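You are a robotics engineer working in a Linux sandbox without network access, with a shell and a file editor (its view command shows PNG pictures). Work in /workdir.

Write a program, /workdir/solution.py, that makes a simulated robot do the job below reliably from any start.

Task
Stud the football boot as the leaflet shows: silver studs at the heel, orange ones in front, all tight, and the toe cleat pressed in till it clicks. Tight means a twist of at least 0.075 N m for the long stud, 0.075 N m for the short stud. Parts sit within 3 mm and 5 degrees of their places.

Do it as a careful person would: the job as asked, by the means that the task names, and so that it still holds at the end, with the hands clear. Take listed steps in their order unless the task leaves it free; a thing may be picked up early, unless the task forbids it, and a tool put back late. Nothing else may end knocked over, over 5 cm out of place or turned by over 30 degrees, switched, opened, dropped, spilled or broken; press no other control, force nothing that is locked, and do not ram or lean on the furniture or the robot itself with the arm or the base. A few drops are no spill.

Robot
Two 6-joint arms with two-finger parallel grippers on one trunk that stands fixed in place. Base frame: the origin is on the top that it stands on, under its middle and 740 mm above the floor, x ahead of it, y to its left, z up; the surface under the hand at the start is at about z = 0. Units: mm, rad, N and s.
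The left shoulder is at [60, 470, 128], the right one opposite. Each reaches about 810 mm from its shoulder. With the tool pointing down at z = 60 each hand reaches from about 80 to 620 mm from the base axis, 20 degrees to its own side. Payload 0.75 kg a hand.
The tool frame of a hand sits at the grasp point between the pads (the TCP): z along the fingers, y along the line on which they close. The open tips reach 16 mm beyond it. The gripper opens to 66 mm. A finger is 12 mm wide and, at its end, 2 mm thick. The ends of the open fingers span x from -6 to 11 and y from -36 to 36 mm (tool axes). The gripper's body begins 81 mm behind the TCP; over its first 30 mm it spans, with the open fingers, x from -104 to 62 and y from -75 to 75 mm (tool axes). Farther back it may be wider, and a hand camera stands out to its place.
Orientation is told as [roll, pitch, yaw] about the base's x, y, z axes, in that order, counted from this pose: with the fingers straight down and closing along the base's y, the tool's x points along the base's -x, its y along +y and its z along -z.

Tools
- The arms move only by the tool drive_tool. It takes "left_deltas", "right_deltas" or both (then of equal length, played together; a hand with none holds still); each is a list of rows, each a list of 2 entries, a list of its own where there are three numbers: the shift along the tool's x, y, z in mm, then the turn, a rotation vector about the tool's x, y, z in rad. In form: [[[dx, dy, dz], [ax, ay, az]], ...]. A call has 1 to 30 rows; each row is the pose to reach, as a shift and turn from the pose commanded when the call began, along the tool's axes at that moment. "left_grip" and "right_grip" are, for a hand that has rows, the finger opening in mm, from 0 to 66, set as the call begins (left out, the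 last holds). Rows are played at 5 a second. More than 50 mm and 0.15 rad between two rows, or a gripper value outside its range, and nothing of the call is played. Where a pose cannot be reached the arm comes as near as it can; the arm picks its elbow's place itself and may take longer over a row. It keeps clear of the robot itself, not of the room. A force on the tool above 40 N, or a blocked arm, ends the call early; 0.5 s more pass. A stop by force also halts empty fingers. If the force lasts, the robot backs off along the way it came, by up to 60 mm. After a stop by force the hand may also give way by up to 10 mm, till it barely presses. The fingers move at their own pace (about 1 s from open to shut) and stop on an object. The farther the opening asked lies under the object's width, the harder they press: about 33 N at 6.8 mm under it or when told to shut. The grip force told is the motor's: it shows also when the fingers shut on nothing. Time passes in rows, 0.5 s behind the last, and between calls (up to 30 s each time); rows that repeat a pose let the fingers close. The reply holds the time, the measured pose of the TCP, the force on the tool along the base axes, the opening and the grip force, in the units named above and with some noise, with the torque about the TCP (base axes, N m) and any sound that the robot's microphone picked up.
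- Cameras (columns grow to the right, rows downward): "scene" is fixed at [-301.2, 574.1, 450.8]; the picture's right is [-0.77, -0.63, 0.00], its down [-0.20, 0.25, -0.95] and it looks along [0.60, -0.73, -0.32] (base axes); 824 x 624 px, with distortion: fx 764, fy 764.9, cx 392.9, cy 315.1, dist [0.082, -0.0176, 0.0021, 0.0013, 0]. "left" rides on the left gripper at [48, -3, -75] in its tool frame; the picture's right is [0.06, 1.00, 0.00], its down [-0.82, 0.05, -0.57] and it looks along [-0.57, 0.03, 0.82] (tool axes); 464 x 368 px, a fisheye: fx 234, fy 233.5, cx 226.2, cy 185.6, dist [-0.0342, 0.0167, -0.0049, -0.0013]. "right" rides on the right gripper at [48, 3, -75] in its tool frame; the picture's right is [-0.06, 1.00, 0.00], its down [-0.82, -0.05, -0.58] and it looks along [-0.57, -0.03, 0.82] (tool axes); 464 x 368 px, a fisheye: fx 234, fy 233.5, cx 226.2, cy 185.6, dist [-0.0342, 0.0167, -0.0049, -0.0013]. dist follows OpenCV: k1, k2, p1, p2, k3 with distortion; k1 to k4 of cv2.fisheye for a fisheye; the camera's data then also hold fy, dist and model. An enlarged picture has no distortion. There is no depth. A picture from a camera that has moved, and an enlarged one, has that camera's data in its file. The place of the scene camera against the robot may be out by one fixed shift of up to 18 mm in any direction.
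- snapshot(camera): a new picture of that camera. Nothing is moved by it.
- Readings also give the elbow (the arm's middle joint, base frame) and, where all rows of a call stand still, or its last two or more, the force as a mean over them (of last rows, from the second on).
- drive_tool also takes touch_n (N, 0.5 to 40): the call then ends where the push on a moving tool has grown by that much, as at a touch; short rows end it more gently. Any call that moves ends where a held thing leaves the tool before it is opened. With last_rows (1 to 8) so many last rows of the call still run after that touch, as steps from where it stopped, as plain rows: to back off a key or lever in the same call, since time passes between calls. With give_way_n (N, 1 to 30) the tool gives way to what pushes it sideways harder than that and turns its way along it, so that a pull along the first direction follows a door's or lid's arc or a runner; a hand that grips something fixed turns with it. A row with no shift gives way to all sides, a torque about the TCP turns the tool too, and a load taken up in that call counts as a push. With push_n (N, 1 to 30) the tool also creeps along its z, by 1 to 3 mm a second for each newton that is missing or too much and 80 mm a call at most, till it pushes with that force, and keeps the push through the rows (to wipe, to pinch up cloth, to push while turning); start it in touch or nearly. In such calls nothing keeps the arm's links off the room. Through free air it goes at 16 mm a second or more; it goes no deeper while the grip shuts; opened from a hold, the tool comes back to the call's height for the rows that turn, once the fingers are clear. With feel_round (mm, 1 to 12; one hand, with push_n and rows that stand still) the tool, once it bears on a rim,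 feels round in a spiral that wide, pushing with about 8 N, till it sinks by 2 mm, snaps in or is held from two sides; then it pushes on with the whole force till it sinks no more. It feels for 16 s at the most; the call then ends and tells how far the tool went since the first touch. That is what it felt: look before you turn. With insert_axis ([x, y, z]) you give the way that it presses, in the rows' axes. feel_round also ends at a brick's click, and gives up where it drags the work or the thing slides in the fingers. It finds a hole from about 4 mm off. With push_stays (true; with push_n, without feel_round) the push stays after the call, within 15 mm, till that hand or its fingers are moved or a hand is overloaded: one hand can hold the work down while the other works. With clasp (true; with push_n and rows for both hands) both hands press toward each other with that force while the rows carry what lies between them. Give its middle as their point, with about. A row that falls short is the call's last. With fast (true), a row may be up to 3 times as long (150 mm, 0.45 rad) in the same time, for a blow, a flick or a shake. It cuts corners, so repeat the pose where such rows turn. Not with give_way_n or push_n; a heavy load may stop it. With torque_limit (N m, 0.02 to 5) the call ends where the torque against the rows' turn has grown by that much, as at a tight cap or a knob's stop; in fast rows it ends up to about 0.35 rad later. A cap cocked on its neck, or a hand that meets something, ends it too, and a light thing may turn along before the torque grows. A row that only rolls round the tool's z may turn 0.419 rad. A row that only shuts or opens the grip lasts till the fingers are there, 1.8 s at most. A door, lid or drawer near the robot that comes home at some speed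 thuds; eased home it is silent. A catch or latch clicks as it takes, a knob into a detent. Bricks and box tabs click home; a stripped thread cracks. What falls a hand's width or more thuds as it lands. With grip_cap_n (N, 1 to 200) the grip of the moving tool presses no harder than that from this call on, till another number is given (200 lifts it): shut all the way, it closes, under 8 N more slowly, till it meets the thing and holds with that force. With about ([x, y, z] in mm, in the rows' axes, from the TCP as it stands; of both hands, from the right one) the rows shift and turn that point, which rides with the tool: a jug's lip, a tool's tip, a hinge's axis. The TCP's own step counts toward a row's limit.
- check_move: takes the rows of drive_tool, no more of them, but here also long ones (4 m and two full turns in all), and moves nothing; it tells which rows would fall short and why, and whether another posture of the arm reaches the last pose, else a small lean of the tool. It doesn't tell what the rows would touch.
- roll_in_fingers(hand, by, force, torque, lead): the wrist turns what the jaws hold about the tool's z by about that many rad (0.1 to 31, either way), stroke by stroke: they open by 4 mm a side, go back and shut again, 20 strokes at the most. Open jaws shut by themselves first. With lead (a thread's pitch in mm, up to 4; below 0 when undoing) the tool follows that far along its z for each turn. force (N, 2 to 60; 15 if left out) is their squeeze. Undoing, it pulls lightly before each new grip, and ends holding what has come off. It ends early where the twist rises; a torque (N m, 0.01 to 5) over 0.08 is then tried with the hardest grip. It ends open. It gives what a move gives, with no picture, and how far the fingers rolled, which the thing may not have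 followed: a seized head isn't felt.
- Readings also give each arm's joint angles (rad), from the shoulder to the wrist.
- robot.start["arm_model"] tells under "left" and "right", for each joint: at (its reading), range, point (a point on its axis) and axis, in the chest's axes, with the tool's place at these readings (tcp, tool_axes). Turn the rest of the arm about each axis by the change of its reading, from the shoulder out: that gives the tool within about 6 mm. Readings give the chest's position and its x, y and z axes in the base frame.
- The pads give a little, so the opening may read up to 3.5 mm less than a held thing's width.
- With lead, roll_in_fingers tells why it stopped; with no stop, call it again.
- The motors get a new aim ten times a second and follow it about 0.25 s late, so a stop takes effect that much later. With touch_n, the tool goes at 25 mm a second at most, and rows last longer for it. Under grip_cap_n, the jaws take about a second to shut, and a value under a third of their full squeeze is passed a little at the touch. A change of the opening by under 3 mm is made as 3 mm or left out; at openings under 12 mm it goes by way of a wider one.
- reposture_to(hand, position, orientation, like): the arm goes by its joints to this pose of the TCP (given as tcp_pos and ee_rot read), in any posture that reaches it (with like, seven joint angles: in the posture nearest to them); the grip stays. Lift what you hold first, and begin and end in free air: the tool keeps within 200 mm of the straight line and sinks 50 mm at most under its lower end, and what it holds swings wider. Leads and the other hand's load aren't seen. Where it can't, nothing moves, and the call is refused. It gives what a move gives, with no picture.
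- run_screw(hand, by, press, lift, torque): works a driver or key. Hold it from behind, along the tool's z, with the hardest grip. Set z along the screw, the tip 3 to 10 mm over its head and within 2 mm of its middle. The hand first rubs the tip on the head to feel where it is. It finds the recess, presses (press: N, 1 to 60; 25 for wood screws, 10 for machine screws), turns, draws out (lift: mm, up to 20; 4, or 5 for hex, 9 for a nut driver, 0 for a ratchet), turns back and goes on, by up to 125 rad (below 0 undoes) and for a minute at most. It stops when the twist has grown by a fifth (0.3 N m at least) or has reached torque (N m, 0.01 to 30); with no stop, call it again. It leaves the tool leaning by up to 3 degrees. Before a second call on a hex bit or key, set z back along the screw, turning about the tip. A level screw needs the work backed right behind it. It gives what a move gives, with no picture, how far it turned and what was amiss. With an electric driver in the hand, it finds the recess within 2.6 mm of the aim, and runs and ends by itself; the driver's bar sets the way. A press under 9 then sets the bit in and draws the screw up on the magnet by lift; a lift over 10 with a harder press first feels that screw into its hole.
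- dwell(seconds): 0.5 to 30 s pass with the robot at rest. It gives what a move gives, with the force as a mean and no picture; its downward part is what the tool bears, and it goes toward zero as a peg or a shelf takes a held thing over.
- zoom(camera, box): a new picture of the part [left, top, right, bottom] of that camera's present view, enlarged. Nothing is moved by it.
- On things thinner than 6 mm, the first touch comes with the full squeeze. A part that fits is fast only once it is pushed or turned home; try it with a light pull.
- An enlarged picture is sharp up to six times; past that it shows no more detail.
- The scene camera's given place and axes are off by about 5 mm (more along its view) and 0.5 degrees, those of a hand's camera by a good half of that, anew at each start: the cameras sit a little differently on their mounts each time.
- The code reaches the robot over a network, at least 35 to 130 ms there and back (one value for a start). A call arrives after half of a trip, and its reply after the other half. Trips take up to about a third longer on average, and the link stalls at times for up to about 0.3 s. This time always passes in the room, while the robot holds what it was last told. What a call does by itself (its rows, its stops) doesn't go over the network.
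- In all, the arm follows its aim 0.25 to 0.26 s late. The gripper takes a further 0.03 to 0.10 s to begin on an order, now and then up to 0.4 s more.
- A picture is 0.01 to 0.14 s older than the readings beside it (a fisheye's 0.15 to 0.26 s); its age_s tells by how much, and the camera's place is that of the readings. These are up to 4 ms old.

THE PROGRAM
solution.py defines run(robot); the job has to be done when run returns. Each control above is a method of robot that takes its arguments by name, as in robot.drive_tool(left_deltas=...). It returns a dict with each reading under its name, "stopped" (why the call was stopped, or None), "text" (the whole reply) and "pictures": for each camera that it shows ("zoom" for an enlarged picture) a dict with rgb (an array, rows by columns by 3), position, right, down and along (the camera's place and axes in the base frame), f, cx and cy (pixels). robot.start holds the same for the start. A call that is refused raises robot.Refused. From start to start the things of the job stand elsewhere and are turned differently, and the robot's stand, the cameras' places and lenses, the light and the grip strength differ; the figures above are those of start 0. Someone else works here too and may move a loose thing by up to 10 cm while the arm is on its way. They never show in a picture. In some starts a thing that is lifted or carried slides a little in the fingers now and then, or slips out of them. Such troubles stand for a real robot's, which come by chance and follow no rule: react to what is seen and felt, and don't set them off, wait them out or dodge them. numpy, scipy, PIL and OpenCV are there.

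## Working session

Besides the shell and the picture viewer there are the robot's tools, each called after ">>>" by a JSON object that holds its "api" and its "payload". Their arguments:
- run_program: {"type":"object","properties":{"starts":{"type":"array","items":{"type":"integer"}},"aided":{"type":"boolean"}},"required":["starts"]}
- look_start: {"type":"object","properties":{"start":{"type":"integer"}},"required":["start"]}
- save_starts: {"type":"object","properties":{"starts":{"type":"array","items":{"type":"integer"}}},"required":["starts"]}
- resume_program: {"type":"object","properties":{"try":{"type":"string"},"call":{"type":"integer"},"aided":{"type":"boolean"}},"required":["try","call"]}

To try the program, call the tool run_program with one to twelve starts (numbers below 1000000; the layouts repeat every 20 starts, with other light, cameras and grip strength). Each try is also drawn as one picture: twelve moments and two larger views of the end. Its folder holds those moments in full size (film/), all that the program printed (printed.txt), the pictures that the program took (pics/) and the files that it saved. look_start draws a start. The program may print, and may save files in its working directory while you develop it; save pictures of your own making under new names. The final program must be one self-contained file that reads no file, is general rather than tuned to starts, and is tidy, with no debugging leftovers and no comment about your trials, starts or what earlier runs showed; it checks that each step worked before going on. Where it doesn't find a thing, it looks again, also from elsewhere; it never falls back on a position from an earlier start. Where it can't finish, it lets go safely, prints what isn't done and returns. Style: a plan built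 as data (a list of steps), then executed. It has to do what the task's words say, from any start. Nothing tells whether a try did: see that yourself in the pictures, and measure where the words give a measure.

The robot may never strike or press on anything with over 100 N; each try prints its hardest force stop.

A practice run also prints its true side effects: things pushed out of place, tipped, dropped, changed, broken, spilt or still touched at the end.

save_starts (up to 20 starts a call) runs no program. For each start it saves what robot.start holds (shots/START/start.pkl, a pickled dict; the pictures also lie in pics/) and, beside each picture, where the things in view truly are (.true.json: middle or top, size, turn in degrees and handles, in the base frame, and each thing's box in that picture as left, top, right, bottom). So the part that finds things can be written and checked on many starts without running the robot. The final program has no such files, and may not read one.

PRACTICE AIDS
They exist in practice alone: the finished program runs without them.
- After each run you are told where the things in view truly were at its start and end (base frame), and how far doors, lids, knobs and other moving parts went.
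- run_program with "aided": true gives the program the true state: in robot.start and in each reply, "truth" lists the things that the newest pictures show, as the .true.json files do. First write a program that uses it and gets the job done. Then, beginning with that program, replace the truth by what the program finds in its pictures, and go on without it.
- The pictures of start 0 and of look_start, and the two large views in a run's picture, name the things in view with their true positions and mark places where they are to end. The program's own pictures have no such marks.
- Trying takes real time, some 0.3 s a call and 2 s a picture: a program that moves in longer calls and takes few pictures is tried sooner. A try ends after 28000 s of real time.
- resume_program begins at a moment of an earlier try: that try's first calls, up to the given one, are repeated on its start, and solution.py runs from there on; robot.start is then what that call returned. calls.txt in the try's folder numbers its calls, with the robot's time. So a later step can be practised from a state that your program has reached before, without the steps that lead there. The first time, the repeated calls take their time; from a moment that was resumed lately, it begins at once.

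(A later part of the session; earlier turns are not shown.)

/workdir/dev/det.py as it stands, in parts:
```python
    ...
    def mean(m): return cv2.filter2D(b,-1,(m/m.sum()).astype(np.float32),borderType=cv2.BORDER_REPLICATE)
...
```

View /workdir/pics/m.png

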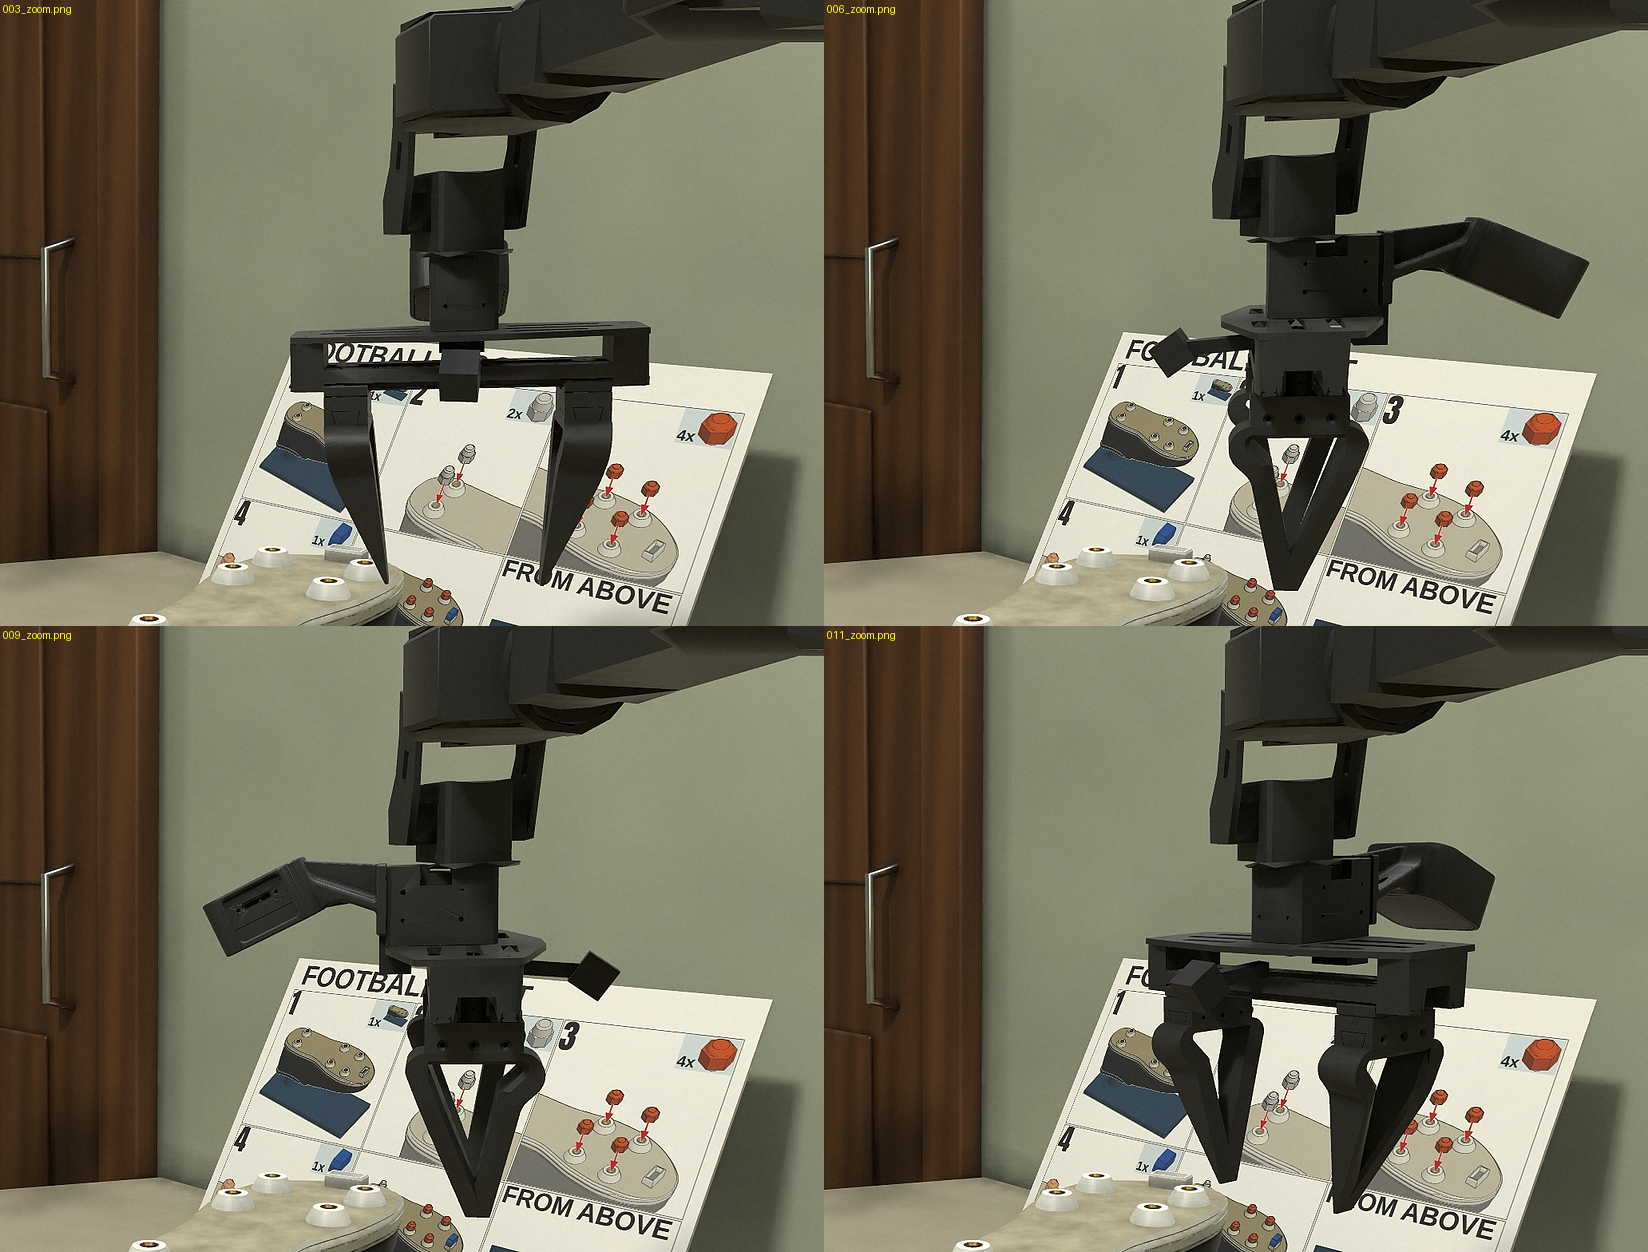

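View /workdir/pics/m2.png

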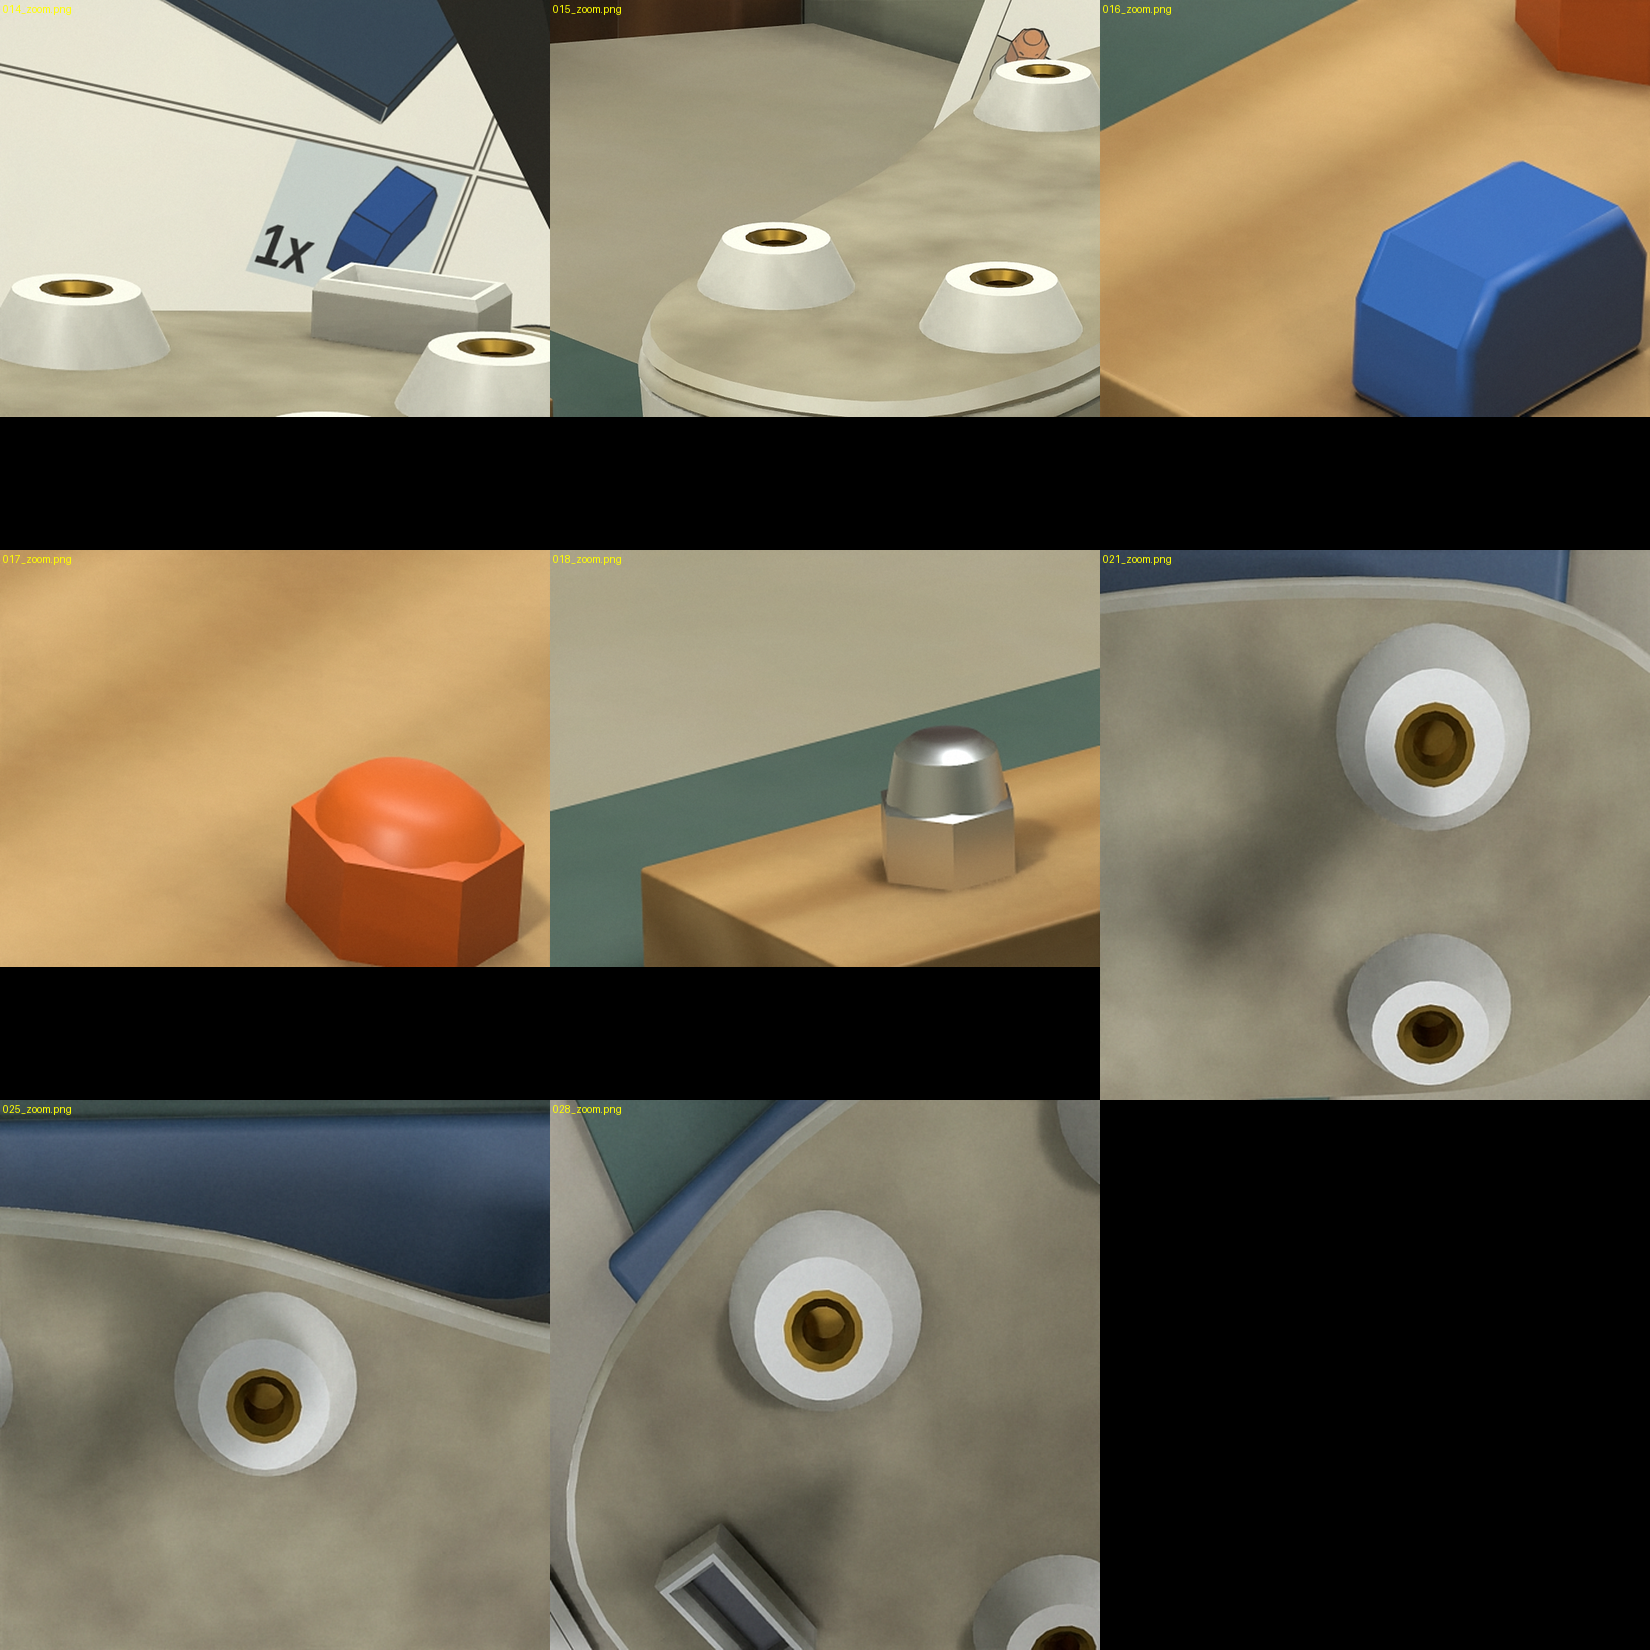

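```bash
cd /workdir; cat > dev/core.py <<'EOF'
import cv2
import numpy as np
from scipy.spatial import ConvexHull
from scipy.spatial.transform import Rotation

# ----------------------------------------------------------------- geometry

DOWN = np.diag([-1.0, 1.0, -1.0, 1.0])


def shift(x=0.0, y=0.0, z=0.0):
    T = np.eye(4)
    T[:3, 3] = x, y, z
    return T


def turn(x=0.0, y=0.0, z=0.0):
    T = np.eye(4)
    T[:3, :3] = cv2.Rodrigues(np.array([x, y, z], float))[0]
    return T


def pose_of(step):
    return shift(*step[:3]) @ turn(*step[3:])


def step_of(T):
    return np.r_[T[:3, 3], Rotation.from_matrix(T[:3, :3]).as_rotvec()]


def inverse(T):
    return np.linalg.inv(T)


def apply(T, points):
    return np.asarray(points, float) @ T[:3, :3].T + T[:3, 3]


def frame(axes, origin):
    u, _, vt = np.linalg.svd(np.array(axes, float).T)
    T = shift(*origin)
    T[:3, :3] = u @ vt
    return T


def unit(v):
    return v / np.linalg.norm(v, axis=-1, keepdims=True)


def wrap(angle, period=2 * np.pi):
    return (angle + period / 2) % period - period / 2


def heading(T):
    return np.arctan2(T[1, 0], T[0, 0])


def circle(radius, z, count=36):
    a = np.arange(count) * 2 * np.pi / count
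    return np.c_[radius * np.cos(a), radius * np.sin(a), np.full(count, z)]


def rectangle(half_x, half_y, z):
    return np.array([[half_x, half_y, z], [-half_x, half_y, z], [-half_x, -half_y, z], [half_x, -half_y, z]], float)


def cone_of_sight(solid, eye):
    """The convex outline of a solid as seen from the eye, and the flattening that was used for it."""
    along = unit(unit(solid - eye).mean(0))
    right = unit(np.cross(along, [0.31, 0.93, 0.2]))
    axes = np.array([right, np.cross(along, right), along])

    def flatten(points):
        d = (points - eye) @ axes.T
        return d[:, :2] / np.maximum(d[:, 2:], 1e-3)
    return ConvexHull(flatten(solid)), flatten


def covered(points, solid, eye, margin=0.01):
    """Which points lie within the solid's outline as seen from the eye (margin in rad)."""
    hull, flatten = cone_of_sight(solid, eye)
    return (flatten(points) @ hull.equations[:, :2].T + hull.equations[:, 2]).max(1) < margin


class Edges:
    """Points on a model's edges, each with its tangent and the colour change expected across it.

    Seen from the camera the inside lies to the left of the tangent. A colour of zero accepts any change.
    """

    def __init__(self, points=(), tangents=(), colours=(), tags=()):
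        self.points, self.tangents, self.colours = (np.reshape(a, (-1, 3)) for a in (points, tangents, colours))
        self.tags = np.array(tags, int)

    @staticmethod
    def along(corners, colour=(0, 0, 0), spacing=1.0, tag=0, closed=True):
        corners = np.asarray(corners, float)
        path = np.vstack([corners, corners[:1]]) if closed else corners
        sides = np.diff(path, axis=0)
        ends = np.r_[0, np.cumsum(np.linalg.norm(sides, axis=1))]
        count = max(1, int(round(ends[-1] / spacing)))
        at = (np.arange(count) + 0.5) * ends[-1] / count
        i = np.searchsorted(ends, at) - 1
        tangents = unit(sides[i])
        return Edges(path[i] + tangents * (at - ends[i])[:, None], tangents, [colour] * count, [tag] * count)

    @staticmethod
    def outline(solid, eye, colour=(0, 0, 0), spacing=1.0, tag=0):
        return Edges.along(solid[cone_of_sight(solid, eye)[0].vertices[::-1]], colour, spacing, tag)

    def __add__(self, other):
        return Edges(*(np.concatenate([getattr(self, k), getattr(other, k)])
                       for k in ("points", "tangents", "colours", "tags")))

    def __len__(self):
        return len(self.tags)

    def only(self, keep):
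        return Edges(self.points[keep], self.tangents[keep], self.colours[keep], self.tags[keep])

    def moved(self, T):
        return Edges(apply(T, self.points), self.tangents @ T[:3, :3].T, self.colours, self.tags)

    def unhidden(self, solids, eye, margin=0.01):
        keep = np.ones(len(self), bool)
        for solid in solids:
            keep &= ~covered(self.points, solid, eye, margin)
        return self.only(keep)


# ----------------------------------------------------------------- pictures

class Picture:
    def __init__(self, data):
        self.rgb = np.asarray(data["rgb"], np.float32)
        self.focal = np.array([data["f"], data.get("fy", data["f"])], float)
        self.centre = np.array([data["cx"], data["cy"]], float)
        self.fisheye = np.array(data["dist"], float) if data.get("model") == "fisheye" else None
        self.read_pose = frame([data["right"], data["down"], data["along"]], data["position"])

    def pixels(self, points):
        xy, z = points[..., :2], points[..., 2:]
        if self.fisheye is None:
            return xy / np.maximum(z, 1e-3) * self.focal + self.centre
        r = np.linalg.norm(xy, axis=-1, keepdims=True) + 1e-9
        angle = np.minimum(np.arctan2(r, z), 1.4)
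        return xy / r * angle * np.polyval([*self.fisheye[::-1], 1], angle ** 2) * self.focal + self.centre

    def inside(self, uv, border=3):
        size = np.array(self.rgb.shape[1::-1])
        ok = ((uv >= border) & (uv <= size - 1 - border)).all(-1)
        if self.fisheye is not None:
            ok &= np.linalg.norm(uv - self.centre, axis=-1) < 0.49 * size[0] - border
        return ok

    def sample(self, uv):
        uv = uv.astype(np.float32)
        return cv2.remap(self.rgb, uv[..., 0], uv[..., 1], cv2.INTER_LINEAR)

    def top_view(self, T, centre, half, pitch):
        """The picture laid out on the level plane through centre, and the place of each of its cells."""
        steps = np.arange(-half, half + pitch / 2, pitch)
        grid = np.stack(np.broadcast_arrays(steps[None, :], steps[:, None], 0.0), -1) + centre
        uv = self.pixels(apply(T, grid))
        return self.sample(uv) * self.inside(uv)[..., None], grid

    def trace(self, edges, T, reach):
        """Search across each model edge for the picture's edge: its place, normal and strength."""
        uv = self.pixels(apply(T, edges.points))
        tangent = unit(self.pixels(apply(T, edges.points + 0.1 * edges.tangents)) - uv + 1e-12)
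        normal = np.c_[-tangent[:, 1], tangent[:, 0]]
        offsets = np.arange(-reach - 3, reach + 3.01, 0.5)
        line = uv[:, None] + normal[:, None] * offsets[None, :, None]
        profile = sum(self.sample(line + k * tangent[:, None]) for k in (-1, 0, 1)) / 3
        slope = 2 * np.gradient(cv2.GaussianBlur(profile, (9, 1), 1.6), axis=1)
        response = np.where(edges.colours.any(1)[:, None], np.einsum("nsc,nc->ns", slope, edges.colours),
                            np.sqrt((slope ** 2).mean(2)))
        peak = (response >= np.roll(response, 1, 1)) & (response > np.roll(response, -1, 1)) & (response > 0)
        merit = np.where(peak & (np.abs(offsets) <= reach), response * np.exp(-(offsets / reach) ** 2), 0)
        best, rows = np.clip(merit.argmax(1), 1, len(offsets) - 2), np.arange(len(uv))
        a, b, c = (response[rows, best + k] for k in (-1, 0, 1))
        found = offsets[best] + 0.5 * np.clip(0.5 * (a - c) / np.minimum(a - 2 * b + c, -1e-6), -0.5, 0.5)
        strength = np.where((merit.max(1) > 0) & self.inside(uv), b, 0)
        return uv + normal * found[:, None], normal, strength

    def fit(self, model, T, spread, reaches, start=None, noise=1.0):
        """Fit a pose T @ pose_of(step) to the edges that model(pose) lists, given the step's prior covariance.

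        Returns the step, its covariance, the edges and which of them were met.
        """
        step = np.zeros(6) if start is None else np.array(start, float)
        prior = np.linalg.inv(spread)
        probes = np.diag([1e-2] * 3 + [1e-4] * 3)
        information, edges, met = prior, Edges(), np.zeros(0, bool)
        for reach in reaches:
            pose = T @ pose_of(step)
            edges = model(pose)
            edges = edges.only(self.inside(self.pixels(apply(pose, edges.points))))
            if len(edges) < 6:
                return step, spread, Edges(), np.zeros(0, bool)
            found, normal, strength = self.trace(edges, pose, reach)

            def misses(s):
                return ((self.pixels(apply(T @ pose_of(s), edges.points)) - found) * normal).sum(1)
            for tolerance in (0.6 * reach, 0.4 * reach, 0.25 * reach):
                miss = misses(step)
                J = np.column_stack([(misses(step + d) - miss) / d.sum() for d in probes])
                weight = np.clip(strength / 4 - 0.25, 0, 1) / (1 + (miss / tolerance) ** 2) ** 2 / noise ** 2
                information = prior + J.T @ (J * weight[:, None])
                step = step - np.linalg.solve(information, prior @ step + J.T @ (weight * miss))
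            met = (np.abs(misses(step)) < 0.9 * noise) & (strength > 2)
        return step, np.linalg.inv(information), edges, met


# ----------------------------------------------------------------- arms

JOINTS = [0, 1, 3, 4, 5, 6]


class Kinematics:
    def __init__(self, start, side):
        model = start["arm_model"][side]
        chest = frame(start["chest axes"], start["chest position"])
        self.zero = np.array(model["at"])[JOINTS]
        self.limits = np.array(model["range"])[JOINTS]
        self.points = apply(chest, model["point"])[JOINTS]
        self.axes = unit(np.array(model["axis"])[JOINTS] @ chest[:3, :3].T)
        self.home = chest @ frame(model["tool_axes"], model["tcp"])

    def chain(self, q):
        """The tool's pose and each joint's point and axis."""
        T, points, axes = np.eye(4), [], []
        for point, axis, angle in zip(self.points, self.axes, q - self.zero):
            points.append(apply(T, point))
            axes.append(T[:3, :3] @ axis)
            link = turn(*(axis * angle))
            link[:3, 3] = point - link[:3, :3] @ point
            T = T @ link
        return T @ self.home, np.array(points), np.array(axes)

    def forward(self, q):
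        return self.chain(q)[0]

    def twists(self, q, T):
        """How the hand moves for each joint, as steps in the frame T."""
        _, points, axes = self.chain(q)
        R = T[:3, :3]
        return np.vstack([(np.cross(axes, T[:3, 3] - points) @ R).T, (axes @ R).T])

    def solve(self, goal, seed):
        """Joint angles near the seed that reach the goal, or None."""
        q = np.array(seed, float)
        for _ in range(40):
            T = self.forward(q)
            error = step_of(inverse(T) @ goal)
            if np.abs(error[:3]).max() < 1e-3 and np.abs(error[3:]).max() < 1e-5:
                return q
            dq = np.linalg.lstsq(self.twists(q, T), error, rcond=None)[0]
            q += dq * min(1.0, 0.5 / np.abs(dq).max())
            q[2] = max(q[2], 0.05)
        return None
EOF
cat > dev/a5.py <<'EOF'
import pickle,sys
sys.path.insert(0,'dev')
from core import *
np.set_printoptions(precision=2,suppress=True,linewidth=200)
def tcp(r,h):
    T=shift(*r[h+'_tcp_pos']); T[:3,:3]=Rotation.from_euler('xyz',r[h+'_ee_rot']).as_matrix(); return T@DOWN
ims=[]
for run in ('006_start1','006_start3'):
  L=pickle.load(open(f'runs/{run}/log.pkl','rb'))
  last=L[0][2]
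  for n,kw,r in L:
    if n=='drive_tool': last=r
    if n=='zoom' and kw['camera']!='scene':
        h=kw['camera']; g=last[h+'_finger_gap']
        M=inverse(tcp(L[0][2],h))@Picture(L[0][2]['pictures'][h]).read_pose
        p=Picture(r['pictures']['zoom'])
        if g>50: print(M[:3,3]); continue
        im,grid=p.top_view(inverse(M),np.array([0,0,16.]),22,.1)
        im=np.clip(im*2,0,255).astype(np.uint8).transpose(1,0,2)[::-1].copy()
        for s in (-1,1):
            cv2.rectangle(im,(int(220+s*g*5),160),(int(220+s*(g*5+20)),280),(255,255,0),1)
        ims.append(im)
W=np.vstack([np.hstack(ims[i:i+3]) for i in range(0,12,3)])
cv2.imwrite('pics/m.png',W[...,::-1])
EOF
python3 dev/a5.py
```

```text
[ 46.37  -2.9  -74.91]
[ 47.81   3.02 -74.78]
[ 46.72  -2.23 -75.08]
[ 48.01   2.69 -74.78]
```

View /workdir/pics/m.png

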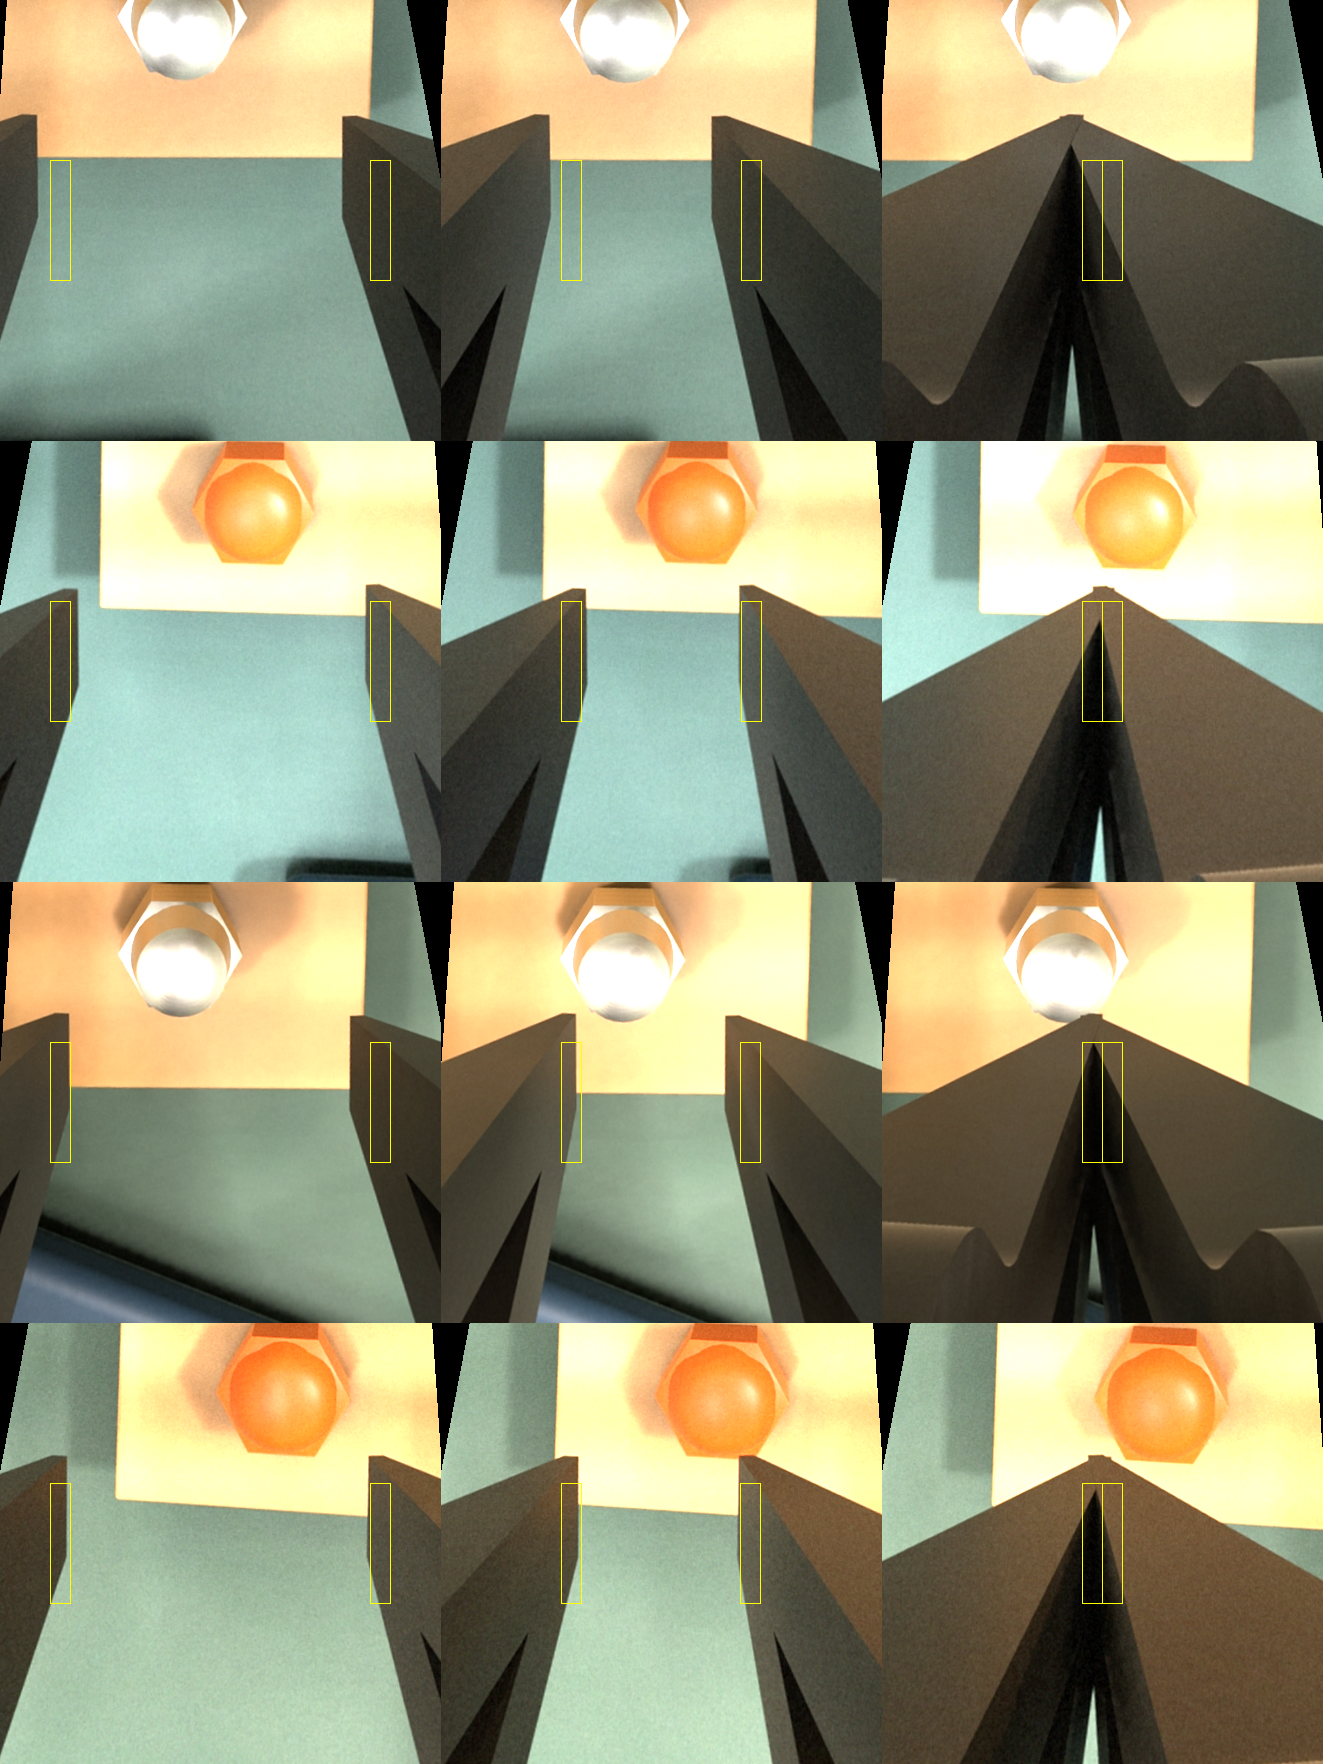

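```bash
cd /workdir; cat > dev/a6.py <<'EOF'
import pickle,sys
sys.path.insert(0,'dev')
from core import *
np.set_printoptions(precision=2,suppress=True,linewidth=200)
def tcp(r,h):
    T=shift(*r[h+'_tcp_pos']); T[:3,:3]=Rotation.from_euler('xyz',r[h+'_ee_rot']).as_matrix(); return T@DOWN
for i in range(0,20,2):
    s=pickle.load(open(f'shots/{i}/start.pkl','rb'))
    o=[]
    for h in ('left','right'):
        K=Kinematics(s,h)
        M=inverse(tcp(s,h))@Picture(s['pictures'][h]).read_pose
        M2=inverse(K.home)@Picture(s['pictures'][h]).read_pose
        o+=[M[:3,3],M2[:3,3],np.degrees(step_of(M)[3:]),s['pictures'][h]['f']]
    print(*o)
L=pickle.load(open(f'runs/006_start1/log.pkl','rb'))
last=L[0][2]
for n,kw,r in L:
    if n=='drive_tool': last=r
    if n=='snapshot':
        h=kw['camera']; M=inverse(tcp(last,h))@Picture(r['pictures'][h]).read_pose; print(h,M[:3,3],np.degrees(step_of(M)[3:]))
EOF
python3 dev/a6.py
```

```text
[ 48.08  -2.15 -74.99] [ 48.08  -2.02 -75.06] [-28.03 -26.41  83.71] 234.0 [ 47.56   2.76 -74.88] [ 47.63   2.75 -74.88] [-26.84 -28.55  90.27] 234.0
[ 48.23  -3.57 -75.21] [ 48.11  -3.62 -75.25] [-28.13 -26.55  83.66] 234.0 [ 47.22   3.12 -74.6 ] [ 47.2    2.85 -74.73] [-26.95 -28.57  90.28] 234.0
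[ 46.92  -3.97 -74.97] [ 47.    -3.86 -74.89] [-28.03 -26.59  83.54] 234.0 [ 47.52   3.02 -74.6 ] [ 47.57   3.09 -74.51] [-26.88 -28.64  90.18] 234.0
[ 46.53  -2.68 -74.88] [ 46.74  -2.84 -74.88] [-28.15 -26.4   83.75] 234.0 [ 47.69   2.82 -74.62] [ 47.85   2.95 -74.67] [-27.   -28.48  90.26] 234.0
[ 48.63  -3.38 -75.  ] [ 48.47  -3.39 -75.04] [-28.15 -26.47  83.64] 234.0 [ 47.27   2.82 -75.08] [ 47.22   2.57 -75.05] [-26.88 -28.52  90.2 ] 234.0
[ 47.23  -3.46 -75.08] [ 47.24  -3.58 -74.97] [-27.98 -26.56  83.66] 234.0 [ 47.38   2.7  -74.89] [ 47.27   2.84 -74.79] [-26.81 -28.62  90.19] 234.0
[ 48.67  -2.63 -74.78] [ 48.51  -2.51 -74.89] [-27.99 -26.5   83.61] 234.0 [ 47.47   2.69 -75.  ] [ 47.57   2.64 -74.75] [-26.75 -28.51  90.15] 234.0
[ 48.38  -2.27 -75.19] [ 48.49  -2.41 -75.08] [-28.05 -26.58  83.65] 234.0 [ 47.52   2.87 -74.79] [ 47.71   2.68 -74.8 ] [-26.83 -28.68  90.24] 234.0
[ 47.93  -3.56 -74.77] [ 47.87  -3.76 -74.84] [-28.04 -26.52  83.65] 234.0 [ 47.44   2.92 -74.84] [ 47.21   3.18 -74.81] [-26.86 -28.55  90.24] 234.0
[ 47.37  -1.93 -74.77] [ 47.2   -1.99 -74.96] [-28.1  -26.5   83.64] 234.0 [ 47.92   2.77 -74.69] [ 47.67   2.6  -74.73] [-26.89 -28.7   90.22] 234.0
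left [ 47.13  -1.97 -74.9 ] [-28.17 -26.43  83.56]
left [ 46.97  -2.14 -74.94] [-28.16 -26.42  83.55]
left [ 47.34  -1.89 -74.87] [-28.09 -26.35  83.63]
left [ 47.66  -1.89 -74.94] [-28.1  -26.44  83.55]
left [ 47.55  -2.03 -75.03] [-28.14 -26.36  83.58]
left [ 47.46  -2.04 -74.93] [-28.07 -26.36  83.59]
left [ 47.61  -1.94 -74.83] [-28.13 -26.45  83.56]
right [ 47.74   2.89 -74.35] [-26.87 -28.54  90.19]
right [ 47.49   3.27 -74.63] [-26.87 -28.63  90.13]
right [ 47.31   3.04 -74.54] [-26.79 -28.54  90.15]
right [ 47.52   2.92 -74.71] [-26.86 -28.56  90.15]
right [ 47.37   3.05 -74.71] [-26.8  -28.55  90.11]
right [ 47.47   3.   -74.62] [-26.88 -28.57  90.11]
right [ 47.47   3.25 -74.82] [-26.82 -28.58  90.13]
```

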